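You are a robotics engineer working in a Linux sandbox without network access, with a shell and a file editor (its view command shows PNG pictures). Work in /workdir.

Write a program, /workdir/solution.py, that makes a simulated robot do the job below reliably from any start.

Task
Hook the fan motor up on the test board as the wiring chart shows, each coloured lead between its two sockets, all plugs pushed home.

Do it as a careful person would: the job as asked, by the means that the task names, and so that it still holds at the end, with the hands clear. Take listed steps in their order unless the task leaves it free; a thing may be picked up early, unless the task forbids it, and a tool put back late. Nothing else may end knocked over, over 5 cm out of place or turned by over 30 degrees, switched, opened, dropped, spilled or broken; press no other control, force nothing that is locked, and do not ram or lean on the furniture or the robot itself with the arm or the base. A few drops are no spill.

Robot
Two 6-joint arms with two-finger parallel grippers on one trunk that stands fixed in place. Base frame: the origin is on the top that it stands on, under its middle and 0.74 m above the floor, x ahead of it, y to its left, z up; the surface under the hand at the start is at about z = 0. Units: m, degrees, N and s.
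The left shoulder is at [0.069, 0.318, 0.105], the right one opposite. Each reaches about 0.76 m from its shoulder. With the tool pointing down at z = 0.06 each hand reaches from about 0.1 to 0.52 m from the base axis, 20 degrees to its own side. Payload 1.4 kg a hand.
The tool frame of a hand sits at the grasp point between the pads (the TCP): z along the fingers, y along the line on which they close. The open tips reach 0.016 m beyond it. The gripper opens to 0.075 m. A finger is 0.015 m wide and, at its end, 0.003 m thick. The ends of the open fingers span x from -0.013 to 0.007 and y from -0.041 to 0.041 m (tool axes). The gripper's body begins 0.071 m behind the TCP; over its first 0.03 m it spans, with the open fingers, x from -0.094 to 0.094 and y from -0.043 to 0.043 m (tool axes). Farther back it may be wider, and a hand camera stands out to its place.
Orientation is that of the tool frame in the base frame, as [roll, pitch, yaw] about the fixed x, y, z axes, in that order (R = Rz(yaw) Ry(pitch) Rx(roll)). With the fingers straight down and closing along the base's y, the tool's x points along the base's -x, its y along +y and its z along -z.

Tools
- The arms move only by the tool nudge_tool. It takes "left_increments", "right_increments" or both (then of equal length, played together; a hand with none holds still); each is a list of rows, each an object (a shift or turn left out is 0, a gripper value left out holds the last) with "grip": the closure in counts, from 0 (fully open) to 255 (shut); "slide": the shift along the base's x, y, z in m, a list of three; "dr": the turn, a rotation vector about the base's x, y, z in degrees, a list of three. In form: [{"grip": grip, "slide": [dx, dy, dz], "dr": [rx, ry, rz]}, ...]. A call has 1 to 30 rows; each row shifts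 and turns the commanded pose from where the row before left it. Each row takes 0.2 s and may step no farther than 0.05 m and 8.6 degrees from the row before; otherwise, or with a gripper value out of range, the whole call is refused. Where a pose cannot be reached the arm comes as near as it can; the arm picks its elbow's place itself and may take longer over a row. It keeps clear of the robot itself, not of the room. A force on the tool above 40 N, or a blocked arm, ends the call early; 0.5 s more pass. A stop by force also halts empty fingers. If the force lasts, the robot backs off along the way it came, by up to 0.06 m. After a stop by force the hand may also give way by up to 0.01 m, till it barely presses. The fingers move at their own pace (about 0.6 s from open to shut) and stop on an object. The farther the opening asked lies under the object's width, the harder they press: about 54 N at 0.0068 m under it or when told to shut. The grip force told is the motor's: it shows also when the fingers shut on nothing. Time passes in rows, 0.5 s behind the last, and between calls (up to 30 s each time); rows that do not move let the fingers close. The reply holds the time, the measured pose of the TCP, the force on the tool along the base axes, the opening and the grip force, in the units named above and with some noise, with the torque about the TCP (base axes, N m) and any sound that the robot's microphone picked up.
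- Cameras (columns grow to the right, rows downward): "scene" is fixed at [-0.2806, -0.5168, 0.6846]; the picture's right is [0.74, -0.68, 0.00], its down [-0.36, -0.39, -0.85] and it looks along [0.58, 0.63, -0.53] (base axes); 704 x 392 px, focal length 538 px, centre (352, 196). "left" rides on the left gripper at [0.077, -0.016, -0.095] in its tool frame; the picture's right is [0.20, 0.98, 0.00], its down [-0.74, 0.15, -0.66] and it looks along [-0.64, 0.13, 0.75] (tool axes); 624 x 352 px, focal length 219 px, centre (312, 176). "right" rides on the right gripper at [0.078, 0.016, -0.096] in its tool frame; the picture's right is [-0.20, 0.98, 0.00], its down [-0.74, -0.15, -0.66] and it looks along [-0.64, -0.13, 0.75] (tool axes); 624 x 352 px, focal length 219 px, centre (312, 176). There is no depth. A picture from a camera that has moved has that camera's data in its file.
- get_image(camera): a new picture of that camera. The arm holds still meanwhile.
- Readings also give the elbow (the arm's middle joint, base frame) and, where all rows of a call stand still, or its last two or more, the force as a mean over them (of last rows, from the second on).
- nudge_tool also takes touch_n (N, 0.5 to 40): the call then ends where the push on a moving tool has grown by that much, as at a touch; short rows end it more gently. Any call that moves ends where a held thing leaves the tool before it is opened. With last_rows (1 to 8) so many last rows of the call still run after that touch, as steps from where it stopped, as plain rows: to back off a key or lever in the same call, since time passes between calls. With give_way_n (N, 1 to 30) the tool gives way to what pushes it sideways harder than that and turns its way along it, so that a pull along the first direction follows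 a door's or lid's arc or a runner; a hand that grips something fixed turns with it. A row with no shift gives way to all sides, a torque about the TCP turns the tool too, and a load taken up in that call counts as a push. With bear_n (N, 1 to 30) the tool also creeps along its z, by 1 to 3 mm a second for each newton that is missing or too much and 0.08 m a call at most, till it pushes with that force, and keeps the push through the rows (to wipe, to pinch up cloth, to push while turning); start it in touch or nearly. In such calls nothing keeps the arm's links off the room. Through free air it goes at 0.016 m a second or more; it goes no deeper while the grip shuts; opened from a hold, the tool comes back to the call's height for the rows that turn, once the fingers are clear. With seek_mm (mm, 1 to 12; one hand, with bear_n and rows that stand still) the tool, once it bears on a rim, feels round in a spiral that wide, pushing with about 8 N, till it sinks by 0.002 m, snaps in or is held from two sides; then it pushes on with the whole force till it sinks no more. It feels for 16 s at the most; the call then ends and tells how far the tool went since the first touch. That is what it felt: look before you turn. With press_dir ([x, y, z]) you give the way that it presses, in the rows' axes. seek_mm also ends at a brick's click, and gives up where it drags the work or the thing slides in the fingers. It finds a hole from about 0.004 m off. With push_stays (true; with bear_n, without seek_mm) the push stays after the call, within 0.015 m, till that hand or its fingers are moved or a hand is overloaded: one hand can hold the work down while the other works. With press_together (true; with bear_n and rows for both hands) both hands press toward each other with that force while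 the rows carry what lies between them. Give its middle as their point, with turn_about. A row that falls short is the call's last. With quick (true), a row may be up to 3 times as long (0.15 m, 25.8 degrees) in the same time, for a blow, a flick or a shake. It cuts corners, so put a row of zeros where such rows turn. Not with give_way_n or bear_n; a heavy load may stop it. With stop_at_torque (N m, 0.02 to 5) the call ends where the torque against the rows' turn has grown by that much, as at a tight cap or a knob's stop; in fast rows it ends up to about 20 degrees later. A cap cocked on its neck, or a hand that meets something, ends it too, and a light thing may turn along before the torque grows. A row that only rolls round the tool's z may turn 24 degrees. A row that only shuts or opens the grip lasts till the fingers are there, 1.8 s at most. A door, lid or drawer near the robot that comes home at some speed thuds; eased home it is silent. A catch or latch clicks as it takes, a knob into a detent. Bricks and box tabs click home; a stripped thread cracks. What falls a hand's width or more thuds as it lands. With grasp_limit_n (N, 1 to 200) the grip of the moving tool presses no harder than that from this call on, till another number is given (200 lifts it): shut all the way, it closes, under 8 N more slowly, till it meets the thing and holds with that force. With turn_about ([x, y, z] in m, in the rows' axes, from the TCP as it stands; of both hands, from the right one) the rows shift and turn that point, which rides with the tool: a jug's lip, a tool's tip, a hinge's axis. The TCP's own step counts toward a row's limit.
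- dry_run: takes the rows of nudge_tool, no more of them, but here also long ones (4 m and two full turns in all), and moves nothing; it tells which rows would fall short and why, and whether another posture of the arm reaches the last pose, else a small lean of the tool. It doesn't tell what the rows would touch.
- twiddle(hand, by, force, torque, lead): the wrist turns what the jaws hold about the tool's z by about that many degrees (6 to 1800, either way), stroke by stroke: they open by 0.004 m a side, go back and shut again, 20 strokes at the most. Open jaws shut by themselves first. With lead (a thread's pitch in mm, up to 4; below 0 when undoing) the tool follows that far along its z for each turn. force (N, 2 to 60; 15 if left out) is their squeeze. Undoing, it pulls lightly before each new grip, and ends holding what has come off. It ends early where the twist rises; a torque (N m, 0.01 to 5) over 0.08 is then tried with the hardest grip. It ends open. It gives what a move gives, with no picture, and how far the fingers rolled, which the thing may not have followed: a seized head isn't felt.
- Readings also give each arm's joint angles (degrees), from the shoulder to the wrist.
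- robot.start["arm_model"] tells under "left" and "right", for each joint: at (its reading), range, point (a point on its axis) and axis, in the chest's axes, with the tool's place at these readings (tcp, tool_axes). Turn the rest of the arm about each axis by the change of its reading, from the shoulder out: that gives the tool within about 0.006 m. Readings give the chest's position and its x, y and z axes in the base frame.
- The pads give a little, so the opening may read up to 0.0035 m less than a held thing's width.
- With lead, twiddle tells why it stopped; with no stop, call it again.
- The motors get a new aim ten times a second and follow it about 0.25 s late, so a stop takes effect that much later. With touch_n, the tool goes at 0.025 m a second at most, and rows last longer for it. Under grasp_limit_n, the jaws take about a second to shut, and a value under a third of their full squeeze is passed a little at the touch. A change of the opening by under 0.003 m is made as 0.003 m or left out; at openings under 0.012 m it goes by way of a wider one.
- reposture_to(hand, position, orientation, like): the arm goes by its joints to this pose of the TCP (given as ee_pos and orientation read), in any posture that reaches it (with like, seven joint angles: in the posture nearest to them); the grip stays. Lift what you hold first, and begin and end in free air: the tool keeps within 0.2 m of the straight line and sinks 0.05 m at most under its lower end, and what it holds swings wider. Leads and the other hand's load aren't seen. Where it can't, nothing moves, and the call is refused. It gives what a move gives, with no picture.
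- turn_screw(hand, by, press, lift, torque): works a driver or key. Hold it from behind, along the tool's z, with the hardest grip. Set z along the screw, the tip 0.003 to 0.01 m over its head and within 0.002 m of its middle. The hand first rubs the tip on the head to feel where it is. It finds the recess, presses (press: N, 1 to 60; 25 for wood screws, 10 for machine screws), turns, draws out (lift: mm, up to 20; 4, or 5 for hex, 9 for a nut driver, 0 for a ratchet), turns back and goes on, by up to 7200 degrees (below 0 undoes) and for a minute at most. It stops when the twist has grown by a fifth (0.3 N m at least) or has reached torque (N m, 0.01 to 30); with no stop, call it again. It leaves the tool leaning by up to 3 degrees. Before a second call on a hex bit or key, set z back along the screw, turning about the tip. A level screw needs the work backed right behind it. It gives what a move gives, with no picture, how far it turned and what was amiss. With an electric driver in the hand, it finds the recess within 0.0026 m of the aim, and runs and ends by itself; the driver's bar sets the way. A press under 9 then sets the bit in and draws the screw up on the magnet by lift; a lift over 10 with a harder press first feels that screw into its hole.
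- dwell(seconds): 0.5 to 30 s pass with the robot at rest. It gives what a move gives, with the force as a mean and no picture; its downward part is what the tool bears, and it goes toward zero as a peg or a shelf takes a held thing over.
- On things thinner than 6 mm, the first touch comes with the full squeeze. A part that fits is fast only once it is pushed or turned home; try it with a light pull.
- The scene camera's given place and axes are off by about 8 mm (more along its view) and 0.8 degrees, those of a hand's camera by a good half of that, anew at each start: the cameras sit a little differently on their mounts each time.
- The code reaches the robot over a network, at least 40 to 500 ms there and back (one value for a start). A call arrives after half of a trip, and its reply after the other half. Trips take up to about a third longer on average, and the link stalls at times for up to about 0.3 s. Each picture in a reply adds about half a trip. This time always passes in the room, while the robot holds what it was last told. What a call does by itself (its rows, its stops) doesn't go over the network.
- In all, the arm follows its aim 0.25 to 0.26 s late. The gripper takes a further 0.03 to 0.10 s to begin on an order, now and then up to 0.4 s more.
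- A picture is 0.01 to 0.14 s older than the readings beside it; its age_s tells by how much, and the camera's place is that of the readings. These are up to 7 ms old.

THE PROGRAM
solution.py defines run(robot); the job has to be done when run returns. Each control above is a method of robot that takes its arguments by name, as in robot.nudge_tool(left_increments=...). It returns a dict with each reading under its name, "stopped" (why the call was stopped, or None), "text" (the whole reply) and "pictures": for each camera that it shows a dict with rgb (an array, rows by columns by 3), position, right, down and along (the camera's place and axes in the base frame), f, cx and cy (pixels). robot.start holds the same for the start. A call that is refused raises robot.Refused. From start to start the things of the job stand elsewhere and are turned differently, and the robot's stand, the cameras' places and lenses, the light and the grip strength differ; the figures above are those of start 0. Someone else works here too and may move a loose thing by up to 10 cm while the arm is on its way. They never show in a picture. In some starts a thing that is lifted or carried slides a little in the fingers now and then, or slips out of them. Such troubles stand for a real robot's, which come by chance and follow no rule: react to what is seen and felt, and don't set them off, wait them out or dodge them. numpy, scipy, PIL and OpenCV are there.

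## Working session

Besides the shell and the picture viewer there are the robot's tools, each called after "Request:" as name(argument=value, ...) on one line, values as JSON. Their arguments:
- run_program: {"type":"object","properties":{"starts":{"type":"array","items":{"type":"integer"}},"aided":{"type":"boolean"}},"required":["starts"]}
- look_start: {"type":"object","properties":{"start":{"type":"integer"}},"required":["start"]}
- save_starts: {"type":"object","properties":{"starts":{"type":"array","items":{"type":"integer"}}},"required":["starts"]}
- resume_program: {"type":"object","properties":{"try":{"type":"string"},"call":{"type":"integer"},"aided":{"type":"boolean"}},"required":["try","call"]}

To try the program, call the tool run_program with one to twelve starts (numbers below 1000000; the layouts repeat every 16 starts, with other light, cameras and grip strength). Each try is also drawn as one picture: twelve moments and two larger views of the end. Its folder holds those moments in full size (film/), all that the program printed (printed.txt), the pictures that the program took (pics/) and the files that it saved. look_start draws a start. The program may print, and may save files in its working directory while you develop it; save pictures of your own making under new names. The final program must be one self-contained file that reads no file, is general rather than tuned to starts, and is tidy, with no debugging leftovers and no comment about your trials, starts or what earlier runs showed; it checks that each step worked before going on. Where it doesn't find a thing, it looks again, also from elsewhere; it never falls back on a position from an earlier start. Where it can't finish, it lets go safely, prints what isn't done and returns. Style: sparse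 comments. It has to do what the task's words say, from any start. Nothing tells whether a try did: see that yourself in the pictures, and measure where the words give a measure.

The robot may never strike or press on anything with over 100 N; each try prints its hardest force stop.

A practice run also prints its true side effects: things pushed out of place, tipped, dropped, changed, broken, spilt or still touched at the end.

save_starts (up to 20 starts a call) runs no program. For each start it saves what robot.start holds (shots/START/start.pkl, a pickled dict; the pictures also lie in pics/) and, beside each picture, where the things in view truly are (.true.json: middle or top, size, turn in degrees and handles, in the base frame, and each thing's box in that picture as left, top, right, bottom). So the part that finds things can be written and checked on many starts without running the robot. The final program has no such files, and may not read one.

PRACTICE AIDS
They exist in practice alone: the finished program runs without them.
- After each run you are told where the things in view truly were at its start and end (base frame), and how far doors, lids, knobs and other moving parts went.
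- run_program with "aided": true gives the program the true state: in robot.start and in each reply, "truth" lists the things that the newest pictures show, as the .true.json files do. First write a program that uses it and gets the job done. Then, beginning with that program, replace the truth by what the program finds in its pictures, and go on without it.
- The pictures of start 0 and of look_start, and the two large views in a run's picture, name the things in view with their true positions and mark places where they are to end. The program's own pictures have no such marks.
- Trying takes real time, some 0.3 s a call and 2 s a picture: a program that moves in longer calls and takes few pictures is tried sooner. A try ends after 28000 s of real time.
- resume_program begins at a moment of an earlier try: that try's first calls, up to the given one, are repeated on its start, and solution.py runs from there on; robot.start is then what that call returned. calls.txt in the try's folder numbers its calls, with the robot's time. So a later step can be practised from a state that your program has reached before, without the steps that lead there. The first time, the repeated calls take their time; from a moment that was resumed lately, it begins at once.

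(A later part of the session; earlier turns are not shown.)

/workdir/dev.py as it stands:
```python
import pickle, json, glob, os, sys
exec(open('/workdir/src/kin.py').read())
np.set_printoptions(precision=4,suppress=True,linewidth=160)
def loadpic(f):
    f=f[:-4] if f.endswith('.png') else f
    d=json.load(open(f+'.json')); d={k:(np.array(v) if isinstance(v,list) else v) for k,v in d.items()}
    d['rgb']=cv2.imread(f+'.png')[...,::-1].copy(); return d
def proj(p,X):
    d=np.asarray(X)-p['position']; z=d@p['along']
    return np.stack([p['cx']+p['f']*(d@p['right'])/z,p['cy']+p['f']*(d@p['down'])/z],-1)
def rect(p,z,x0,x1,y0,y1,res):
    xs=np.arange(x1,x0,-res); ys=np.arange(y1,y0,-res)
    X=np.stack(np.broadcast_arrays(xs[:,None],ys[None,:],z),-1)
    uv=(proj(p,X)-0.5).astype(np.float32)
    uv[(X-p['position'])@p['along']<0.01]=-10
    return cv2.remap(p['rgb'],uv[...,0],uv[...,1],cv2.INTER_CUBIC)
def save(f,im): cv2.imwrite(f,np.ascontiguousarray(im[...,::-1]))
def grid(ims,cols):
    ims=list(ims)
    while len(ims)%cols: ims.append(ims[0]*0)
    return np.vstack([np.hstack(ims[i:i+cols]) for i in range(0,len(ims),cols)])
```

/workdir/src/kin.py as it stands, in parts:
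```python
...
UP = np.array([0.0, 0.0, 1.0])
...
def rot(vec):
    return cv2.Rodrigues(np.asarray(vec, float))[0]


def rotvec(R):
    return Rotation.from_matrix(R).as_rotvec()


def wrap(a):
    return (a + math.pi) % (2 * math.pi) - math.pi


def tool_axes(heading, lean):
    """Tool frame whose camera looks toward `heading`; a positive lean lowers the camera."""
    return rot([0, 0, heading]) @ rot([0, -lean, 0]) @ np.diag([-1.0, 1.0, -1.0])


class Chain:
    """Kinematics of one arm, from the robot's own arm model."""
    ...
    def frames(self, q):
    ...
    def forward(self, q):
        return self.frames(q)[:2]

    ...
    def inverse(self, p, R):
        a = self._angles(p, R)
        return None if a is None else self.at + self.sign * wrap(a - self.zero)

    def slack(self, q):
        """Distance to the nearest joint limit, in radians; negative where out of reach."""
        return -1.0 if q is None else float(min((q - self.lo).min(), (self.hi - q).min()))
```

```bash
cd /workdir
cat > src/see.py <<'E'


SOCKETS = {name: np.array([0.0, y, 0.0]) for name, y in
           zip("N L IN 1 2 3 A B".split(), (0.154, 0.118, 0.054, 0.018, -0.018, -0.054, -0.118, -0.154))}
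SOCKETS.update({name: np.array([0.118, 0.084 - 0.036 * i, 0.0])
                for i, name in enumerate("COM LOW MID HI RUN AUX".split())})
SOCKET_XYZ = np.array(list(SOCKETS.values()))
SOCKET_TINT = np.array([-0.15] * 2 + [0.0] * 4 + [-0.9] * 2 + [0.33] * 6)
DECK = 0.045


class View:
    """A picture with the best known pose of its camera."""

    def __init__(self, picture, position=None, axes=None):
        self.rgb = picture["rgb"]
        self.f, self.centre = picture["f"], np.array([picture["cx"], picture["cy"]])
        given = Rotation.from_matrix(np.c_[picture["right"], picture["down"], picture["along"]]).as_matrix()
        self.position = np.array(picture["position"], float) if position is None else position
        self.axes = given if axes is None else axes
        self.log = np.log(self.rgb.astype(np.float32) + 8)

    def project(self, points, position=None, axes=None):
        d = (points - (self.position if position is None else position)) @ (self.axes if axes is None else axes)
        return self.centre + self.f * d[..., :2] / np.maximum(d[..., 2:], 1e-3)

    def ray(self, uv):
        uv = np.asarray(uv, float)
        return np.concatenate([(uv - self.centre) / self.f, np.ones_like(uv[..., :1])], -1) @ self.axes.T

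    def on_plane(self, uv, z):
        d = self.ray(uv)
        return self.position + d * (z - self.position[2]) / d[..., 2:]

    def shows(self, points, margin=2):
        uv = self.project(points)
        return ((uv > margin) & (uv < np.array(self.rgb.shape[1::-1]) - margin)).all(-1)

    def sample(self, image, points):
        uv = np.clip(self.project(points) - 0.5, -1e3, 1e4).astype(np.float32)
        return cv2.remap(image, uv[..., 0], uv[..., 1], cv2.INTER_LINEAR, borderMode=cv2.BORDER_REPLICATE)


def plane_grid(x0, x1, y0, y1, z, step):
    return np.stack(np.broadcast_arrays(np.arange(x0, x1, step)[:, None], np.arange(y0, y1, step)[None], z), -1)


def ring(inner, outer, angle=0.0, spread=4.0):
    y, x = np.mgrid[-13:14, -13:14]
    r = np.hypot(x, y)
    k = np.clip(r - inner + 0.5, 0, 1) * np.clip(outer - r + 0.5, 0, 1) * (abs(wrap(np.arctan2(y, x) - angle)) < spread)
    return (k / k.sum()).astype(np.float32)


DISC_SECTORS = [ring(9.8, 11.8, a, 0.5) - ring(4.5, 6.8, a, 0.6) for a in np.arange(8) * math.pi / 4]


def disc_maps(view, grid):
    """On a millimetre grid: how much each spot looks like a socket's dark disc, and the tint round it."""
    flat = view.sample(view.log, grid)
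    grey = flat.mean(2)
    sectors = np.sort([cv2.filter2D(grey, -1, k) for k in DISC_SECTORS], 0)
    seen = cv2.erode(view.shows(grid).astype(np.uint8), np.ones((21, 21), np.uint8))
    tint = cv2.filter2D(flat[..., 2] - flat[..., 0], -1, ring(9.8, 11.8))
    return np.minimum(1.5 * sectors[0], sectors[2]) * seen, tint


def find_board(view):
    """Middle of the near socket row and the number of sockets that agree."""
    grid = plane_grid(0.1, 0.65, -0.6, 0.6, DECK, 0.001)
    score, tint = disc_maps(view, grid)
    layers = {t: cv2.dilate(np.clip(score / 0.3, 0, 1) * (abs(tint - t) < 0.35), np.ones((7, 7), np.uint8))
              for t in set(SOCKET_TINT)}
    best = (0.0, None, 0.0)
    for yaw in np.radians([0, -2, 2, -4, 4, -7, 7, -10, 10]):
        cells = np.round(SOCKET_XYZ @ rot([0, 0, yaw]).T * 1000).astype(int)
        votes = sum(np.roll(layers[t], (-i, -j), (0, 1)) for (i, j, _), t in zip(cells, SOCKET_TINT))
        votes = cv2.GaussianBlur(votes, (0, 0), 1.5)
        top = np.unravel_index(votes.argmax(), votes.shape)
        if votes[top] > best[0] + 0.5:
            best = (float(votes[top]), grid[top], yaw)
    return best


def find_discs(view, sockets, reach):
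    """Rows of pixel position and tint, for the dark discs within reach of these sockets."""
    (x0, y0, _), (x1, y1, _) = sockets.min(0) - reach - 0.015, sockets.max(0) + reach + 0.015
    grid = plane_grid(x0, x1, y0, y1, sockets[0, 2], 0.001)
    score, tint = disc_maps(view, grid)
    turn = np.arange(24) * math.pi / 12
    spokes, radii = np.c_[np.cos(turn), np.sin(turn), 0 * turn], np.arange(0.0052, 0.0115, 0.0003)
    basis = np.c_[np.ones(24), spokes[:, :2], np.cos(2 * turn), np.sin(2 * turn)]
    grey, found = np.exp(view.log.mean(2)), []
    for i, j in np.argwhere((score == cv2.dilate(score, np.ones((15, 15), np.uint8))) & (score > 0.2)):
        spot = grid[i, j].copy()
        for _ in range(2):
            edge = np.maximum(np.diff(view.sample(grey, spot + spokes[:, None] * radii[:, None])), 0) ** 3 + 1e-9
            rim = edge @ (radii[1:] - 0.00015) / edge.sum(1)
            fit = np.linalg.lstsq(basis, rim, rcond=None)[0]
            spot[:2] += fit[1:3]
        if np.std(rim - basis @ fit) < 0.0004:
            found.append([*view.project(spot), tint[i, j]])
    return np.array(found).reshape(-1, 3)


def match_sockets(view, sockets, shift, turn):
    """Which sockets the picture shows, and where; the camera may be off by this shift and turn."""
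    reach = min(0.06, 3 * shift + 0.6 * turn)
    discs = find_discs(view, sockets, reach)
    if not len(discs):
        return np.zeros(0, int), np.zeros((0, 2))
    sigma = np.array([shift] * 3 + [turn] * 3)
    barred = 1e3 * ((abs(discs[:, 2:] - SOCKET_TINT) > 0.35) | ((sockets - view.position) @ view.axes[:, 2] < 0.02))
    apart = np.linalg.norm(view.on_plane(discs[:, :2], sockets[0, 2])[:, None] - sockets, axis=2)

    def predict(x):
        return view.project(sockets, view.position + x[:3], rot(x[3:]) @ view.axes)

    best = (0.0, [])
    for seed in np.argwhere((apart < reach) & (barred == 0)):
        pairs, x = [tuple(seed)], np.zeros(6)
        if pairs[0] in best[1]:
            continue
        for _ in range(5):
            uv = predict(x)
            J = np.stack([(predict(x + 1e-5 * e) - uv) / 1e-5 for e in np.eye(6)], -1)
            d, s = np.array(pairs).T
            A, r = J[s].reshape(-1, 6) / 0.6, (discs[d, :2] - uv[s]).ravel() / 0.6
            cov = np.linalg.inv(A.T @ A + np.diag(sigma ** -2.0))
            x = x + cov @ (A.T @ r - x / sigma ** 2)
            miss = discs[:, None, :2] - predict(x)
            weight = np.linalg.inv(J @ cov @ J.transpose(0, 2, 1) + np.eye(2))
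            m = np.einsum("dsi,sij,dsj->ds", miss, weight, miss) + barred
            pairs = [(i, j) for i, j in enumerate(m.argmin(1)) if m[i, j] < 10 and m[:, j].argmin() == i] or pairs
        score = sum(8 - m[i, j] / 2 for i, j in pairs) - ((x / sigma) ** 2).sum() / 2
        if score > best[0]:
            best = (score, pairs)
    d, s = np.array(best[1], int).reshape(-1, 2).T
    return s, discs[d, :2]
E
cat > tmp/t5.py <<'E'
exec(open('dev.py').read()); exec(open('src/see.py').read())
import time
for i in range(16):
    t=time.time(); print(i,find_board(View(loadpic(f'shots/{i}/pics/000_scene'))),round(time.time()-t,1))
E
python3 tmp/t5.py
```

```text
0 (13.995718002319336, array([0.303, 0.249, 0.045]), np.float64(0.0)) 0.5
1 (13.89503288269043, array([0.25 , 0.173, 0.045]), np.float64(0.0)) 0.4
2 (13.746143341064453, array([0.309, 0.228, 0.045]), np.float64(0.0)) 0.4
3 (13.97471809387207, array([ 0.3  , -0.179,  0.045]), np.float64(0.0)) 0.3
4 (13.999190330505371, array([ 0.285, -0.08 ,  0.045]), np.float64(0.0)) 0.4
5 (13.230194091796875, array([0.245, 0.235, 0.045]), np.float64(0.0)) 0.4
6 (13.999563217163086, array([ 0.318, -0.195,  0.045]), np.float64(0.0)) 0.4
7 (12.000421524047852, array([ 0.309, -0.076,  0.045]), np.float64(0.0)) 0.4
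8 (13.999128341674805, array([0.301, 0.022, 0.045]), np.float64(0.0)) 0.4
9 (13.352118492126465, array([0.221, 0.205, 0.045]), np.float64(0.0)) 0.3
10 (13.998334884643555, array([0.309, 0.028, 0.045]), np.float64(0.0)) 0.4
11 (13.97106647491455, array([0.304, 0.02 , 0.045]), np.float64(0.0)) 0.4
12 (13.893972396850586, array([0.308, 0.226, 0.045]), np.float64(0.0)) 0.4
13 (13.995874404907227, array([0.288, 0.207, 0.045]), np.float64(0.0)) 0.4
14 (10.965160369873047, array([ 0.304, -0.05 ,  0.045]), np.float64(0.0)) 0.4
15 (13.996377944946289, array([0.278, 0.233, 0.045]), np.float64(0.0)) 0.3
```

```bash
cd /workdir; cat > src/arm.py <<'E'


# Calibration terms of an arm: joint offsets, camera shift and turn on its mount, wrist sag and play, base play.
ERROR_SIGMA = np.array([0.015] * 3 + [0.045] * 3 + [0.006] * 3 + [0.008] * 3 + [0.006] * 2 + [0.003] * 3)
JOINT_LAG = np.radians([0.23, 0.7, 0.55, 0.55, 0.5, 0.45])


class Arm:
    """One arm: turns readings into true poses, and true targets into rows for the robot."""

    def __init__(self, robot, side):
        self.robot, self.side = robot, side
        self.chain = Chain(robot.start["arm_model"][side], np.array(robot.start["chest position"]))
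        self.error = np.zeros(len(ERROR_SIGMA))
        self.play, self.sightings, self.tip_pixels = 0.0, [], None
        self.note(robot.start)
        self.aim, self.goal = self.read, self.pose()
        view = View(robot.start["pictures"][side])
        p, R = self.read
        self.mount = R.T @ (view.position - p), R.T @ view.axes
        self.lens = view

    def note(self, reply):
        self.read = (np.array(reply[self.side + "_ee_pos"]),
                     Rotation.from_euler("xyz", reply[self.side + "_orientation"], degrees=True).as_matrix())
        self.q = self.chain.inverse(*self.read)
        if self.q is None:
            self.q = np.radians(reply[self.side + "_joint angles"])[self.chain.used]
        self.opening = reply[self.side + "_opening"]
        self.force = np.array(reply[self.side + "_ft_force"])
        self.stopped = reply["stopped"]

    def loads(self, q, play):
        p, R, points, axes = self.chain.frames(q)
        torque = np.array([np.cross(p + R @ [-0.04, 0, -0.1] - points[j], -10 * UP) @ axes[j] for j in (3, 4)])
        return np.r_[torque, np.tanh(torque / 0.1), play]

    @staticmethod
    def offsets(error, loads):
        extra = error[12:] * loads
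        return error[:6] + [extra[4], 0, 0, extra[0] + extra[2], extra[1] + extra[3], 0]

    def true_pose(self, q):
        return self.chain.forward(q + self.offsets(self.error, self.loads(q, self.play)))

    def pose(self):
        return self.true_pose(self.q)

    def joints(self, p, R):
        q = self.chain.inverse(p, R)
        return None if q is None else q - self.offsets(self.error, self.loads(q, self.play))

    def camera(self, p, R, error=None):
        error = self.error if error is None else error
        return p + R @ (self.mount[0] + error[6:9]), R @ rot(error[9:12]) @ self.mount[1]

    def look(self):
        """A new picture, placed by the calibration."""
        picture = self.robot.get_image(camera=self.side)["pictures"][self.side]
        given = View(picture)
        R = given.axes @ self.mount[1].T
        q = self.chain.inverse(given.position - R @ self.mount[0], R)
        self.q = self.q if q is None else q
        view = View(picture, *self.camera(*self.pose()))
        view.q, view.loads, view.tool = self.q, self.loads(self.q, self.play), self.pose()
        return view

    def run(self, path, grip=None, hold=0, **options):
        """Plays a list of joint vectors, one per row. False if the robot stopped short."""
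        rows, (p0, R0), q0 = [], self.aim, self.q
        for q in path:
            p, R = self.chain.forward(q)
            turn = rotvec(R @ R0.T)
            n = math.ceil(max(np.linalg.norm(p - p0) / 0.049, np.linalg.norm(turn) / 0.148, 1e-3))
            rows += [{"slide": ((p - p0) / n).tolist(), "dr": np.degrees(turn / n).tolist()} for _ in range(n)]
            self.play = float(np.clip(self.play + (q[0] - q0[0]) / 0.006, -1, 1))
            p0, R0, q0 = p, R, q
        rows += [{"slide": [0.0, 0.0, 0.0]} for _ in range(hold)]
        if grip is not None:
            rows = [dict(row, grip=int(np.clip(round(255 * (1 - grip / 0.075)), 0, 255))) for row in rows]
        self.aim = p0, R0
        for i in range(0, len(rows), 30):
            reply = self.robot.nudge_tool(**{self.side + "_increments": rows[i:i + 30]}, **options)
            self.note(reply)
            if self.stopped or "out of reach" in reply["text"]:
                self.aim, self.goal = self.read, self.pose()
                return False
        return True

    def line(self, p, R, step=0.025, turn=0.11):
        """Joint vectors along the straight way from the last goal; None if it leaves the reach."""
        p0, R0 = self.goal
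        w = rotvec(R @ R0.T)
        n = math.ceil(max(np.linalg.norm(p - p0) / step, np.linalg.norm(w) / turn, 1e-3))
        path = [self.joints(p0 + (p - p0) * k / n, rot(w * k / n) @ R0) for k in range(1, n + 1)]
        return path if all(self.chain.slack(q) > 0.005 for q in path) else None

    def sweep(self, q0, q1):
        n = math.ceil(max((abs(q1 - q0) / np.radians([4, 4, 4, 6, 6, 7])).max(), 1e-3))
        return [q0 + (q1 - q0) * k / n for k in range(1, n + 1)]
E
cat > tmp/t6.py <<'E'
exec(open('dev.py').read()); exec(open('src/see.py').read())
ims=[]
for st in (8,0,3):
    log=pickle.load(open(f'runs/005_start{st}/log.pkl','rb'))
    for h in ('left','right'):
        P=[o['pictures'][h]['rgb'] for n,kw,o in log if n=='get_image' and kw['camera']==h][:7]
        m=np.max(P,0)
        ims.append(cv2.resize(m[110:270,190:440],None,fx=2,fy=2,interpolation=cv2.INTER_CUBIC))
save('tmp/a.png',grid(ims,3))
E
python3 tmp/t6.py
```

```text
(no output)
```

View /workdir/tmp/a.png

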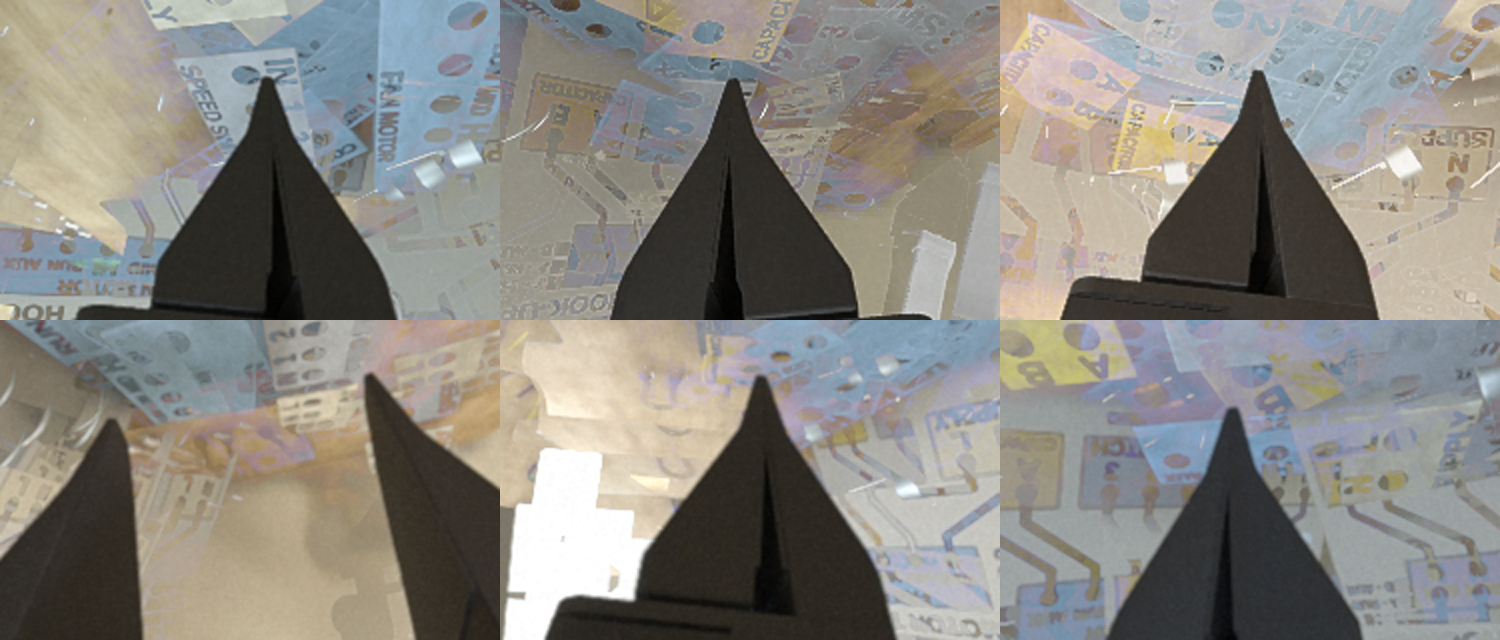

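```bash
cd /workdir; cat > tmp/t7.py <<'E'
exec(open('dev.py').read())
from scipy.optimize import least_squares
def M(v): return np.array(v).reshape(3,3).T
L=M([0.2031,0.9792,0.0008,-0.7392,0.1538,-0.6557,-0.6421,0.1325,0.7551]); Rr=M([-0.2038,0.979,-0.001,-0.7388,-0.1545,-0.656,-0.6424,-0.133,0.7547])
D=[((80.2,-22.8,-104.0),(0,-.24,.2),L,[(0,324,149),(-1,261.5,138),(1,381.5,159)]),((82.2,20.7,-100.9),(.41,-.47,-.14),Rr,[(0,306.5,149.5)]),((83.5,-19.8,-106.7),(.35,-.32,0),L,[(0,319,145.5)]),
((78,18.6,-92.2),(.33,-.08,-.18),Rr,[(-1,245,160),(1,375.5,137)]),((76.7,-19.1,-103.4),(.07,-.46,.11),L,[(0,321,138)])]
def f(x):
    o=[]
    for c,w,R,obs in D:
        for s,u,v in obs:
            d=(np.array([x[0],s*38.7,x[1]])-c)@(rot(np.radians(w))@R); o+=list(219.2*d[:2]/d[2]+[312-u,176-v])
    return np.array(o)
r=least_squares(f,[0,16]); print(r.x,r.fun.reshape(-1,2))
E
python3 tmp/t7.py
```

```text
[ 6.1051 13.4277] [[ 0.1909 -3.4087]
 [ 1.1734 -3.1159]
 [-0.0923 -3.45  ]
 [-1.5821 -0.4109]
 [ 0.0879  1.2113]
 [-0.6721  3.0279]
 [-1.9271  4.4739]
 [-1.0492  1.6814]]
```

```bash
cd /workdir; cat > src/cell.py <<'E'


# Boxes in the board's frame, heights from the table: plate, the four blocks, motor, and the chart in steps.
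BOXES = np.array([[-0.052, -0.197, 0, 0.259, 0.197, 0.012], [-0.042, 0.096, 0, 0.03, 0.176, DECK],
                  [-0.042, -0.076, 0, 0.03, 0.076, DECK], [-0.042, -0.176, 0, 0.03, -0.096, DECK],
                  [0.076, -0.118, 0, 0.148, 0.106, DECK], [0.18, -0.085, 0, 0.26, 0.075, 0.112]]
                 + [[0.268 + 0.025 * k, -0.217, 0, 0.43, 0.217, 0.045 * (k + 1)] for k in range(6)])


def hand_spheres(opening):
    """Centres and radii of the hand in the tool frame; the first two are the fingertips."""
    w = opening / 2
    return np.array([[x, s * y, z, r] for x, y, z, r in (
        (-0.001, w + 0.002, 0.012, 0.004), (-0.008, w + 0.003, -0.008, 0.011), (-0.03, w + 0.01, -0.04, 0.016),
        (-0.084, w + 0.028, -0.066, 0.008), (-0.084, w, -0.066, 0.008), (-0.003, w + 0.028, -0.064, 0.009),
        (-0.075, 0.04, -0.08, 0.015), (-0.044, 0.0, -0.12, 0.04), (0.082, 0.012, -0.1, 0.022),
        (0.03, 0.0, -0.115, 0.012)) for s in (-1, 1)])


def fingertips(opening):
    return np.array([[0.005, s * (opening / 2 + 0.0012), 0.0145] for s in (-1, 1)])


class Cell:
    """Both arms and the board: calibration, clearances and free travel."""

    def __init__(self, robot):
        self.robot = robot
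        self.arms = {side: Arm(robot, side) for side in ("left", "right")}
        self.board = self.board_guess = None
        self.rng = np.random.default_rng(0)

    def place(self, points, board=None):
        board = self.board if board is None else board
        return np.asarray(points) @ rot([0, 0, board[3]]).T + board[:3]

    def sockets(self):
        return self.place(SOCKET_XYZ)

    def other(self, arm):
        return self.arms["right" if arm.side == "left" else "left"]

    def spheres(self, arm, q, opening):
        p, R, points, _ = arm.chain.frames(q + arm.error[:6])
        hand = hand_spheres(opening)
        links = [p + R @ arm.chain.wrist, points[3], points[4]] + [
            a + (b - a) * t for a, b in (points[2:4], points[1:3]) for t in (0, 0.25, 0.5, 0.75)]
        return np.r_[p + hand[:, :3] @ R.T, links], np.r_[hand[:, 3], 0.04, 0.05, 0.04, [0.045] * 8]

    def room(self, points):
        """Distance of points from the table, the board with all that stands on it, and the walls."""
        local = (points - [*self.board[:2], 0]) @ rot([0, 0, self.board[3]])
        gap = np.maximum(BOXES[:, :3] - local[:, None], local[:, None] - BOXES[:, 3:])
        boxes = np.linalg.norm(np.maximum(gap, 0), axis=2) + np.minimum(gap.max(2), 0)
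        return np.min([boxes.min(1), points[:, 2], 0.62 - abs(local[:, 1]), 0.45 - local[:, 0]], axis=0)

    def clearance(self, arm, q, opening=0.075, skip=0):
        """Least gap between the arm and everything else; `skip` leaves out the first spheres of the hand."""
        centres, radii = self.spheres(arm, q, opening)
        n = len(radii) - 8
        gaps = [(self.room(centres[:-4]) - radii[:-4])[skip:]]
        other = self.other(arm)
        theirs, sizes = self.spheres(other, other.q, other.opening)
        gaps.append((np.linalg.norm(centres[:, None] - theirs, axis=2) - radii[:, None] - sizes).min(1) - 0.02)
        gaps.append(np.linalg.norm(centres[:, :2], axis=1) - radii - 0.075)
        own = np.r_[centres[-4:-1], [arm.chain.base + 0.04 * UP]]
        gaps.append((np.linalg.norm(centres[:n, None] - own, axis=2) - radii[:n, None] - 0.055).min(1))
        return min(g.min() for g in gaps)

    def route(self, arm, q0, q1, opening, margin):
        """Joint vectors from q0 to q1 that keep the margin wherever the two ends allow it."""
        ends = [min(margin, self.clearance(arm, q, opening) - 0.002) for q in (q0, q1)]

        def free(path):
            for q in path:
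                need = min(e + 0.15 * abs(q - end).max() for e, end in zip(ends, (q0, q1)))
                if self.clearance(arm, q, opening) < min(margin, need):
                    return False
            return True

        def lifted(q, size):
            via = q + size * (self.rng.normal(size=6) * [0.2, 0.25, 0.25, 0.3, 0.3, 0.1] - [0, 0.15, 0.15, 0.2, 0, 0])
            return np.clip(via, arm.chain.lo + 0.05, arm.chain.hi - 0.05)

        plans = [[]] + [[lifted((q0 + q1) / 2, s)] if k % 2 else [lifted(q0, s), lifted(q1, s)]
                        for k, s in enumerate(np.linspace(0.3, 2.0, 300))]
        for vias in plans:
            stops = [q0, *vias, q1]
            path = [q for a, b in zip(stops, stops[1:]) for q in arm.sweep(a, b)]
            if free(path[len(path) // 2::-3]) and free(path):
                return path
        return None

    def travel(self, arm, p, R, grip=None, margin=0.04, hold=1):
        q1 = arm.joints(p, R)
        if arm.chain.slack(q1) < 0.005:
            return False
        path = self.route(arm, arm.q, q1, max(arm.opening, grip or 0), margin)
        if path is None:
            return False
        arm.goal = p, R
        return arm.run(path, grip, hold)

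    def sight(self, arm, view, rough=False):
        """Adds the sockets that a picture shows to the calibration; gives their number."""
        index, uv = match_sockets(view, self.sockets(), *((0.012, 0.07) if rough else (0.003, 0.012)))
        if len(index) >= (6 if rough else 2):
            arm.sightings.append((view.q, view.loads, index, uv))
            self.fit()
            view.tool = arm.chain.forward(view.q + arm.offsets(arm.error, view.loads))
            view.position, view.axes = arm.camera(*view.tool)
        return len(index)

    def fit(self):
        arms, n = list(self.arms.values()), len(ERROR_SIGMA)

        def misses(arm, error, board):
            sockets, out = self.place(SOCKET_XYZ, board), [np.zeros(0)]
            for q, loads, index, uv in arm.sightings:
                tool = arm.chain.forward(q + arm.offsets(error, loads))
                out.append((arm.lens.project(sockets[index], *arm.camera(*tool, error)) - uv).ravel() / 0.7)
            if arm.tip_pixels is not None:
                camera = arm.camera(np.zeros(3), np.eye(3), error)
                out.append((arm.lens.project(fingertips(0.075), *camera) - arm.tip_pixels).ravel() / 0.4)
            return np.concatenate(out)

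        sigma = np.r_[ERROR_SIGMA, ERROR_SIGMA, 0.02, 0.02, 0.001, 0.02]
        for _ in range(3):
            x = np.r_[arms[0].error, arms[1].error, self.board - self.board_guess]
            H, g = np.diag(sigma ** -2.0), x / sigma ** 2
            for k, arm in enumerate(arms):
                r, own = misses(arm, arm.error, self.board), np.r_[k * n:k * n + n, 2 * n:2 * n + 4]
                J = np.array([misses(arm, arm.error + e[:n], self.board + e[n:]) - r
                              for e in 1e-6 * np.eye(n + 4)]).T / 1e-6
                weight = 1 / np.maximum(1, abs(r) / 1.5) ** 1.5
                H[np.ix_(own, own)] += J.T * weight @ J
                g[own] += J.T @ (weight * r)
                arm.misfit = 0.7 * float(np.median(abs(r))) if len(r) else None
            x -= np.linalg.solve(H, g)
            arms[0].error, arms[1].error, self.board = x[:n], x[n:2 * n], self.board_guess + x[2 * n:]

    def calibration_poses(self, arm, count):
        """Poses that see many sockets, picked to differ as much as they can."""
        sockets, options = self.sockets(), []
        for _ in range(4000):
            p = self.place(self.rng.uniform([-0.1, -0.27, 0.08], [0.1, 0.27, 0.18]))
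            heading = math.atan2(*(p - arm.chain.base)[1::-1]) + self.rng.uniform(-1.7, 1.7)
            R = tool_axes(heading, self.rng.uniform(-0.7, 0.6))
            position, axes = arm.camera(p, R)
            uv = arm.lens.project(sockets, position, axes) - arm.lens.centre
            seen = (abs(uv[:, 0]) < 280) & (uv[:, 1] > -155) & ((uv[:, 1] < -35) | (abs(uv[:, 0]) > 2 * uv[:, 1] + 140))
            seen &= np.linalg.norm(sockets - position, axis=1) < 2.3 * (position[2] - DECK)
            q = arm.chain.inverse(p, R)
            if seen.sum() >= 7 and seen[8:].any() and arm.chain.slack(q) > 0.08 and self.clearance(arm, q) > 0.055:
                options.append((int(seen.sum()), q, (p, R)))
        options.sort(key=lambda option: -option[0])
        chosen = options[:1]
        while len(chosen) < min(count, len(options)):
            chosen.append(max(options, key=lambda o: 0.02 * o[0] + min(
                np.linalg.norm((o[1] - c[1]) * [1.5, 1, 1, 1, 1, 0.7]) for c in chosen)))
        tour = chosen[:1]
        while len(tour) < len(chosen):
            tour.append(min((c for c in chosen if not any(c is t for t in tour)),
                            key=lambda c: abs(c[1] - tour[-1][1]).max()))
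        return [pose for _, _, pose in tour]

    def calibrate(self, arm):
        views = []
        for p, R in self.calibration_poses(arm, 8):
            if self.travel(arm, p, R, grip=0.075, margin=0.05, hold=2):
                views.append(arm.look())
                self.sight(arm, views[-1], rough=len(arm.sightings) < 4)
        self.find_fingertips(arm, views)
        self.fit()

    def find_fingertips(self, arm, views):
        """The fingers are what stays dark in every picture."""
        grey = cv2.resize(np.max([v.log.mean(2) for v in views], 0), None, fx=4, fy=4, interpolation=cv2.INTER_LINEAR)
        grey, tips = np.exp(grey), []
        for u, v in 4 * arm.lens.project(fingertips(0.075), *arm.camera(np.zeros(3), np.eye(3))):
            u0, v0 = int(u) - 120, int(v) - 120
            patch = grey[v0:v0 + 260, u0:u0 + 240]
            labels = cv2.connectedComponents((patch < np.mean(np.percentile(patch, [5, 70]))).astype(np.uint8))[1]
            rows, cols = np.nonzero(labels == np.bincount(labels[-1], weights=labels[-1] > 0).argmax())
            tips.append([(u0 + cols[rows < rows.min() + 6].mean() + 0.5) / 4, (v0 + rows.min()) / 4])
        if 110 < np.linalg.norm(np.subtract(*tips)) < 150:
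            arm.tip_pixels = np.array(tips)
E
cat > src/devtools.py <<'E'

import pickle, os
np.set_printoptions(precision=4, suppress=True, linewidth=200)
def TR(az,lean): return tool_axes(math.radians(az),math.radians(lean))
class Rec:
    """records calls; on a resumed run restores nothing by itself"""
    def __init__(s,robot): s.r=robot; s.start=robot.start; s.Refused=robot.Refused; s.log=[('start',None,robot.start)]; s.last=robot.start
    def __getattr__(s,name):
        if name.startswith('__'): raise AttributeError(name)
        def f(**kw):
            out=getattr(s.r,name)(**kw); s.log.append((name,kw,out))
            if 'left_ee_pos' in out: s.last=out
            return out
        return f
LINES=[]
def say(*a): LINES.append(' '.join(str(x) for x in a))
def rep(arm,tag=''):
    p,R=arm.pose(); g,G=arm.goal; out=arm.robot.last
    extra=[l for l in out['text'].split('\n') if not any(l.startswith(k) for k in ('time_s','left_','right_','chest','left joints allow','right joints allow'))]
    say(f"#{len(arm.robot.log)-1} {tag} p{np.round(p*1000,1)} e{np.round((p-g)*1000,1)} r{np.round(np.degrees(rotvec(R@G.T)),1)} F{arm.force} op {arm.opening} gf {out[arm.side+'_grip_force']}",arm.stopped or '',extra or '')
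def finish(rec,cell=None):
    pickle.dump(rec.log,open('log.pkl','wb')); open('say.txt','w').write('\n'.join(LINES)+'\n')
def state(cell):
    return dict(board=cell.board,guess=cell.board_guess,arms={k:{**{n:v for n,v in a.__dict__.items() if n not in('robot','chain','lens')},'chain':a.chain.__dict__,'lens':a.lens.__dict__} for k,a in cell.arms.items()})
def checkpoint(cell,name):
    pickle.dump(state(cell),open(name+'.pkl','wb')); say('CHECKPOINT',name,'call',len(cell.robot.log)-1)
def restore(robot,f,cls=None):
    d=pickle.load(open(f,'rb')); cell=object.__new__(cls or Cell); cell.robot=robot; cell.board=d['board']; cell.board_guess=d['guess']; cell.rng=np.random.default_rng(0); cell.arms={}
    for k,v in d['arms'].items():
        a=object.__new__(Arm); a.__dict__.update(v); a.robot=robot
        a.chain=object.__new__(Chain); a.chain.__dict__.update(v['chain']); a.lens=object.__new__(View); a.lens.__dict__.update(v['lens']); cell.arms[k]=a
    return cell
def mv(arm,p,R=None,tag='',step=0.025,turn=0.11,**kw):
    R=arm.goal[1] if R is None else R; p=np.array(p,float)
    path=arm.line(p,R,step,turn)
    if path is None: say('NOLINE',tag,p); raise RuntimeError('noline '+tag)
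    arm.goal=p,R; ok=arm.run(path,**kw); rep(arm,tag); return ok
def settle(arm,p,R=None,n=2,tag='',**kw):
    R=arm.goal[1] if R is None else R; p=np.array(p,float); off=np.zeros(3)
    for i in range(n+1):
        mv(arm,p+off,R,tag=tag,**kw); e=p-arm.pose()[0]
        if np.linalg.norm(e)<0.0008: break
        off+=e
E
cat > exp/e4.py <<'E'
def run(robot):
    rec=Rec(robot)
    try:
        cell=Cell(rec)
        n,b,yaw=find_board(View(robot.start['pictures']['scene']))
        cell.board=cell.board_guess=np.r_[b,yaw]
        for h in('right','left'):
            a=cell.arms[h]; home=a.pose()
            cell.calibrate(a); say(h,len(a.sightings),a.misfit,np.degrees(a.error[:6]),a.error[6:9]*1000,cell.board,a.tip_pixels)
            if h=='right': cell.travel(a,*home)
        a=cell.arms['left']
        plug=np.array([0.315,0.284,0.0065]); az=82
        cell.travel(a,plug+[0,0,0.06],TR(az,-33),grip=0.035); rep(a,'hover'); v=a.look()
        say('plug px',v.project(plug),[(t['name'],t['centre'],t.get('box')) for t in rec.log[-1][2]['truth'] if 'brown b' in t['name']])
        checkpoint(cell,'c1')
    finally:
        finish(rec)
E
cat > mk.sh <<'E'
cd /workdir; cat src/kin.py src/see.py src/arm.py src/cell.py src/devtools.py $1 > solution.py; python3 -m py_compile solution.py
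E
sh mk.sh exp/e4.py
```

```text
(no output)
```

Request:
run_program(starts=[8], aided=true)

```text
start 8: the program ran to its end; ended at 72 s after 35 calls; force stops 0; side effects: none; picture: runs/006_start8/film.png
truly, at the start (base frame, m): brown patch lead middle [0.34, 0.397, 0.003]; brown banana plug middle [0.315, 0.284, 0.007], turned -8.0 degrees; brown banana plug middle [0.352, 0.282, 0.007], turned -176.0 degrees; blue patch lead middle [0.184, -0.321, 0.003]; blue banana plug middle [0.174, -0.206, 0.007], turned -178.0 degrees; blue banana plug middle [0.212, -0.209, 0.007], turned -6.0 degrees; white patch lead middle [0.502, 0.38, 0.003]; white banana plug middle [0.495, 0.265, 0.007], turned 1.0 degrees; white banana plug middle [0.533, 0.268, 0.007], turned -166.0 degrees; yellow patch lead middle [0.467, -0.339, 0.003]; yellow banana plug middle [0.509, -0.231, 0.007], turned 153.0 degrees; yellow banana plug middle [0.542, -0.25, 0.007], turned -32.0 degrees; red patch lead middle [0.192, 0.284, 0.003]; red banana plug middle [0.151, 0.176, 0.007], turned -12.0 degrees; red banana plug middle [0.188, 0.168, 0.007], turned 170.0 degrees; black patch lead middle [0.428, 0.429, 0.003]
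truly, at the end (base frame, m): brown patch lead middle [0.34, 0.397, 0.003]; brown banana plug middle [0.315, 0.284, 0.007], turned -8.0 degrees; brown banana plug middle [0.352, 0.282, 0.007], turned -176.0 degrees; blue patch lead middle [0.184, -0.321, 0.003]; blue banana plug middle [0.174, -0.206, 0.007], turned -178.0 degrees; blue banana plug middle [0.212, -0.209, 0.007], turned -6.0 degrees; white patch lead middle [0.502, 0.38, 0.003]; white banana plug middle [0.495, 0.265, 0.007], turned 1.0 degrees; white banana plug middle [0.533, 0.268, 0.007], turned -166.0 degrees; yellow patch lead middle [0.467, -0.339, 0.003]; yellow banana plug middle [0.509, -0.231, 0.007], turned 153.0 degrees; yellow banana plug middle [0.542, -0.25, 0.007], turned -32.0 degrees; red patch lead middle [0.192, 0.284, 0.003]; red banana plug middle [0.151, 0.176, 0.007], turned -12.0 degrees; red banana plug middle [0.188, 0.168, 0.007], turned 170.0 degrees; black patch lead middle [0.428, 0.429, 0.003]
```

```bash
cd /workdir; R=$(ls -d runs/* | tail -1); echo $R; cat $R/say.txt; tail -2 $R/calls.txt; ls $R/pics | tail -3
```

```text
runs/006_start8
right 8 0.2539914608967777 [ 0.2157  0.6057  0.0866  2.0796  2.4335 -1.2675] [ 4.1677  5.3091 -4.2693] [ 0.2902  0.0228  0.0466 -0.0104] [[248.0842 159.    ]
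 [370.0669 138.75  ]]
left 8 0.24881069686460222 [-0.1601  0.2386  0.3733  1.9905 -0.0371 -2.867 ] [ 2.9317 -8.959  -5.9203] [0.2855 0.0273 0.0465 0.0039] [[260.7104 137.25  ]
 [381.5817 158.75  ]]
#34 hover p[314.8 282.6  69.6] e[-0.2 -1.4  3.1] r[ 1.  -0.  -0.4] F[ 0.7 -0.1  2.1] op 0.035 gf 0.1  
plug px [311.1198 161.2176] [('brown banana plug', [0.315, 0.284, 0.007], None), ('brown banana plug', [0.352, 0.282, 0.007], None)]
CHECKPOINT c1 call 35
34 71.9 s nudge_tool
35 72.0 s get_image
042_left.png
045_left.json
045_left.png
```

```bash
cd /workdir; cat > sh.py <<'E'
# usage: sh.py [run] cols scale [crop x0,y0,x1,y1|-] [calls...]  -> tmp/a.png  (default: all pictures of the log)
import sys, pickle, glob, cv2, numpy as np
a=sys.argv[1:]
run=a.pop(0) if a[0].startswith('runs') else sorted(glob.glob('runs/*'))[-1]
cols,sc,crop=int(a[0]),float(a[1]),a[2]; want=[int(x) for x in a[3:]]
log=pickle.load(open(run+'/log.pkl','rb')); ims=[]
for k,(n,kw,o) in enumerate(log):
    if n=='get_image' and (not want or k in want):
        im=o['pictures'][kw['camera']]['rgb']
        if kw['camera']=='scene': im=cv2.resize(im,(624,352))
        if crop!='-': x0,y0,x1,y1=map(int,crop.split(',')); im=im[y0:y1,x0:x1]
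        im=(255*(im/255)**0.8).astype(np.uint8)
        im=cv2.resize(im,None,fx=sc,fy=sc,interpolation=cv2.INTER_CUBIC if sc>1 else cv2.INTER_AREA)[...,::-1].copy()
        cv2.putText(im,str(k),(4,14),0,0.5,(0,255,0),1); ims.append(im)
while len(ims)%cols: ims.append(ims[0]*0)
cv2.imwrite('tmp/a.png',np.vstack([np.hstack(ims[i:i+cols]) for i in range(0,len(ims),cols)]))
E
cat > exp/e5.py <<'E'
def run(robot):
    rec=Rec(robot)
    try:
        cell=restore(rec,'/workdir/runs/006_start8/c1.pkl'); a=cell.arms['left']; r=cell.arms['right']
        cell.travel(r,np.array([0.25,-0.05,0.16]),TR(75,35)); rep(r,'observer')
        plug=np.array([0.315,0.284,0.0065]); az=82; R=TR(az,-33); pin=-np.array([math.cos(math.radians(az)),math.sin(math.radians(az)),0])
        g=plug-0.004*pin
        tcp=g-R@[0,0,0.009]
        settle(a,tcp+[0,0,0.012],R,tag='low'); a.look()
        settle(a,tcp,R,tag='down',n=1); a.look()
        a.run([],grip=0,hold=5); rep(a,'shut'); a.look()
        mv(a,tcp+[0,0,0.03],tag='lift'); a.look()
        mv(a,tcp+[0,0,0.08],tag='lift'); a.look(); r.look()
        mv(a,tcp+[0,0,0.08],TR(90,20),tag='lean'); a.look(); r.look(); rec.get_image(camera='scene')
        checkpoint(cell,'c2')
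    finally:
        finish(rec)
E
sh mk.sh exp/e5.py
```

```text
(no output)
```

Request:
resume_program(try="runs/006_start8", call=35, aided=true)

```text
start 8: the program ran to its end; ended at 89 s after 19 calls; force stops 0; side effects: hook brown a is still touched; picture: runs/007_start8/film.png
truly, at the start (base frame, m): brown patch lead middle [0.34, 0.397, 0.003]; brown banana plug middle [0.315, 0.284, 0.007], turned -8.0 degrees; brown banana plug middle [0.352, 0.282, 0.007], turned -176.0 degrees; blue patch lead middle [0.184, -0.321, 0.003]; blue banana plug middle [0.174, -0.206, 0.007], turned -178.0 degrees; blue banana plug middle [0.212, -0.209, 0.007], turned -6.0 degrees; white patch lead middle [0.502, 0.38, 0.003]; white banana plug middle [0.495, 0.265, 0.007], turned 1.0 degrees; white banana plug middle [0.533, 0.268, 0.007], turned -166.0 degrees; yellow patch lead middle [0.467, -0.339, 0.003]; yellow banana plug middle [0.509, -0.231, 0.007], turned 153.0 degrees; yellow banana plug middle [0.542, -0.25, 0.007], turned -32.0 degrees; red patch lead middle [0.192, 0.284, 0.003]; red banana plug middle [0.151, 0.176, 0.007], turned -12.0 degrees; red banana plug middle [0.188, 0.168, 0.007], turned 170.0 degrees; black patch lead middle [0.428, 0.429, 0.003]
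truly, at the end (base frame, m): brown patch lead middle [0.344, 0.392, 0.062]; brown banana plug middle [0.328, 0.298, 0.081], turned 106.0 degrees; brown banana plug middle [0.348, 0.279, 0.007], turned 171.0 degrees; blue patch lead middle [0.184, -0.321, 0.003]; blue banana plug middle [0.174, -0.206, 0.007], turned -178.0 degrees; white patch lead middle [0.502, 0.38, 0.003]; white banana plug middle [0.495, 0.265, 0.007], turned 1.0 degrees; white banana plug middle [0.533, 0.268, 0.007], turned -166.0 degrees; yellow patch lead middle [0.467, -0.339, 0.003]; yellow banana plug middle [0.509, -0.231, 0.007], turned 153.0 degrees; yellow banana plug middle [0.542, -0.25, 0.007], turned -32.0 degrees; red patch lead middle [0.192, 0.284, 0.003]; red banana plug middle [0.151, 0.176, 0.007], turned -12.0 degrees; red banana plug middle [0.188, 0.168, 0.007], turned 170.0 degrees; black patch lead middle [0.428, 0.429, 0.003]; black banana plug middle [0.401, 0.316, 0.007], turned -9.0 degrees
```

```bash
cd /workdir; R=$(ls -d runs/* | tail -1); echo $R; cat $R/say.txt; tail -1 $R/calls.txt; python3 sh.py 3 0.8 -
```

```text
runs/007_start8
#1 observer p[252.8 -51.3 156.8] e[ 2.8 -1.3 -3.2] r[-0.7  0.5 -1.4] F[ 0.7 -1.   0.5] op 0.075 gf 0.1  
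#2 low p[318.5 292.6  29.2] e[ 2.2 -0.2  3.2] r[ 0.7 -0.4 -0.1] F[ 1.2 -1.2  3.5] op 0.035 gf 0.2  
#3 low p[315.4 293.1  26.3] e[1.4 0.  3.4] r[ 0.5 -0.1 -0.1] F[ 0.1 -1.2  2.9] op 0.035 gf 0.0  
#4 low p[315.5 293.   26.4] e[0.6 0.2 3.8] r[ 0.5 -0.1 -0.1] F[-0.1 -1.2  1.7] op 0.035 gf 0.0  
#6 down p[315.6 293.   21.7] e[-0.7  0.2  7.6] r[ 0.3  0.  -0. ] F[-1.2 -1.   5.3] op 0.0348 gf 0.1  
#7 down p[316.2 291.4  20.4] e[-0.7 -1.2 14. ] r[-0.5  0.   0.3] F[-0.4  1.1  7.7] op 0.0348 gf 0.1  
#9 shut p[315.8 290.6  19.2] e[-1.1 -2.  12.7] r[-0.7  0.3  0.3] F[1.1 0.4 6.3] op 0.0117 gf 59.7  
#11 lift p[314.7 290.4  41.3] e[-1.5 -2.4 -2.7] r[-0.7  0.6  0.3] F[ 0.2  0.3 -4.1] op 0.0117 gf 59.6  
#13 lift p[316.7 290.6  89. ] e[ 0.5 -2.2 -5.1] r[-0.7  0.6  0.2] F[ 0.7  0.5 -2.8] op 0.0117 gf 59.9  
#16 lean p[317.7 293.5  92.6] e[ 1.5  0.7 -1.5] r[-0.3 -0.   0.4] F[ 1.9  0.9 -0.7] op 0.0117 gf 60.4  
CHECKPOINT c2 call 19
54 88.8 s get_image
```

View /workdir/tmp/a.png

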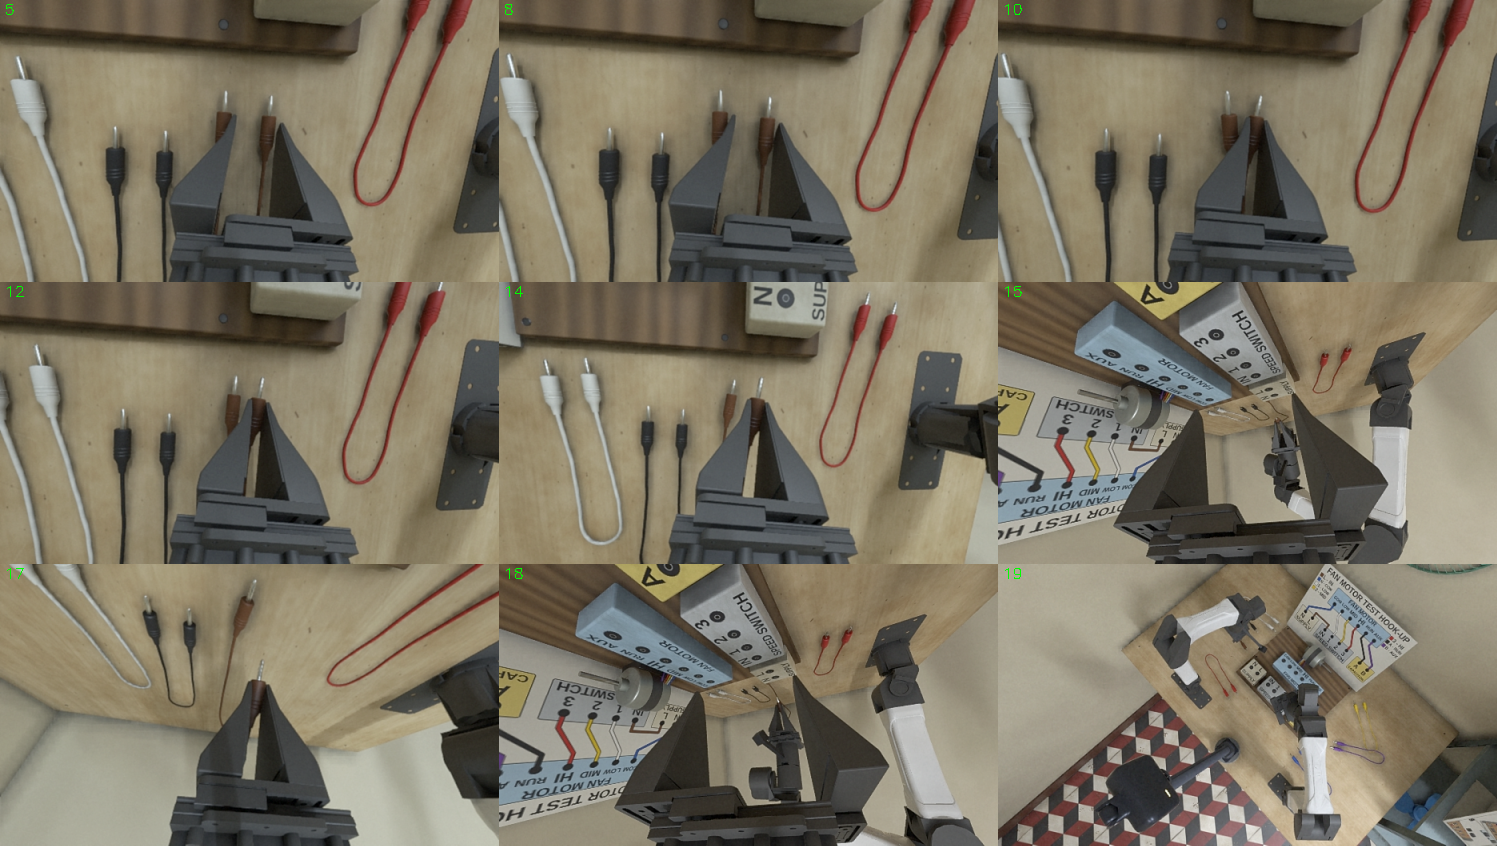

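```bash
cd /workdir; cat > tmp/t8.py <<'E'
exec(open('dev.py').read()); exec(open('src/see.py').read())
from scipy.optimize import least_squares
B=np.array([.3,.02,.045]); S=SOCKET_XYZ+B; V=[]
log=pickle.load(open('runs/005_start8/log.pkl','rb'))
for n,kw,o in log:
    if n!='get_image': continue
    v=View(o['pictures'][kw['camera']]); s,uv=match_sockets(v,S,.012,.07)
    if len(s)<9: continue
    r=least_squares(lambda x:(v.project(S[s],v.position+x[:3],rot(x[3:])@v.axes)-uv).ravel(),np.zeros(6),loss='soft_l1',f_scale=.2)
    v.position,v.axes=v.position+r.x[:3],rot(r.x[3:])@v.axes; V.append(v)
print(len(V))
def sweep(name,x0,x1,y0,y1,zs):
    out=[]
    for z in zs:
        g=plane_grid(B[0]+x0,B[0]+x1,B[1]+y0,B[1]+y1,z,.0007); P=[]
        for v in V:
            uv=v.project(g).reshape(-1,2)
            if v.shows(g).all() and ((uv[:,1]<130)|(abs(uv[:,0]-312)>2*(uv[:,1]-130))).all() and np.linalg.norm(g[0,0]-v.position)<2*v.position[2]:
                a=v.sample(v.log,g).mean(2); a=a-cv2.GaussianBlur(a,(0,0),5); P.append(((a-a.mean())/a.std()).ravel())
        P=np.array(P); C=P@P.T/P.shape[1] if len(P)>1 else np.eye(2); out.append((np.mean(C[np.triu_indices(len(C),1)]),round(z*1000,1),len(P)))
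    print(name,sorted(out)[::-1][:3])
sweep('table front',-.11,-.06,-.05,.05,np.arange(-.01,.01,.0005))
sweep('table left',.06,.1,.2,.235,np.arange(-.01,.01,.0005))
sweep('screw',.035,.055,.17,.19,np.arange(0,.025,.0005))
sweep('screw',.035,.055,-.19,-.17,np.arange(0,.025,.0005))
sweep('brown plug',.0,.07,.23,.29,np.arange(-.005,.02,.0005))
sweep('red plug',-.17,-.09,.12,.19,np.arange(-.005,.02,.0005))
sweep('purple plug',.02,.12,-.3,-.22,np.arange(-.005,.02,.0005))
ims=[]
for v in V:
    g=plane_grid(.27,.46,.23,.37,.0065,.0005)
    if v.shows(g[:200,:200]).all() and np.linalg.norm(g[100,100]-v.position)<1.5*v.position[2]: ims.append(v.sample(v.rgb,g)); print(v.position)
save('tmp/a.png',grid(ims[:5],5))
E
python3 tmp/t8.py | sed 's/np.float[0-9]*//g'
```

```text
36
table front [((0.4240908), (-1.0), 10), ((0.41107708), (-0.5), 10), ((0.40626875), (-1.5), 10)]
table left [((0.3405718), (3.5), 8), ((0.34040037), (3.0), 8), ((0.32391804), (4.0), 8)]
screw [((0.027822223), (12.5), 14), ((0.026671441), (23.0), 12), ((0.026441602), (13.0), 14)]
screw [((0.122764364), (14.5), 11), ((0.12166809), (14.0), 11), ((0.11675206), (15.0), 11)]
brown plug [((0.7380157), (6.0), 5), ((0.7347104), (5.5), 5), ((0.7318092), (6.5), 5)]
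red plug [((0.43711236), (-0.5), 2), ((0.42740077), (-1.0), 2), ((0.417215), (-1.5), 2)]
purple plug [((0.6973508), (-3.0), 2), ((0.6929651), (-3.5), 2), ((0.6829667), (5.0), 2)]Traceback (most recent call last):
  File "/workdir/tmp/t8.py", line 33, in <module>
    save('tmp/a.png',grid(ims[:5],5))
                     ~~~~^^^^^^^^^^^
  File "<string>", line 21, in grid
    return _nx.concatenate(arrs, 0, dtype=dtype, casting=casting)
           ~~~~~~~~~~~~~~~^^^^^^^^^^^^^^^^^^^^^^^^^^^^^^^^^^^^^^^
ValueError: need at least one array to concatenate
```

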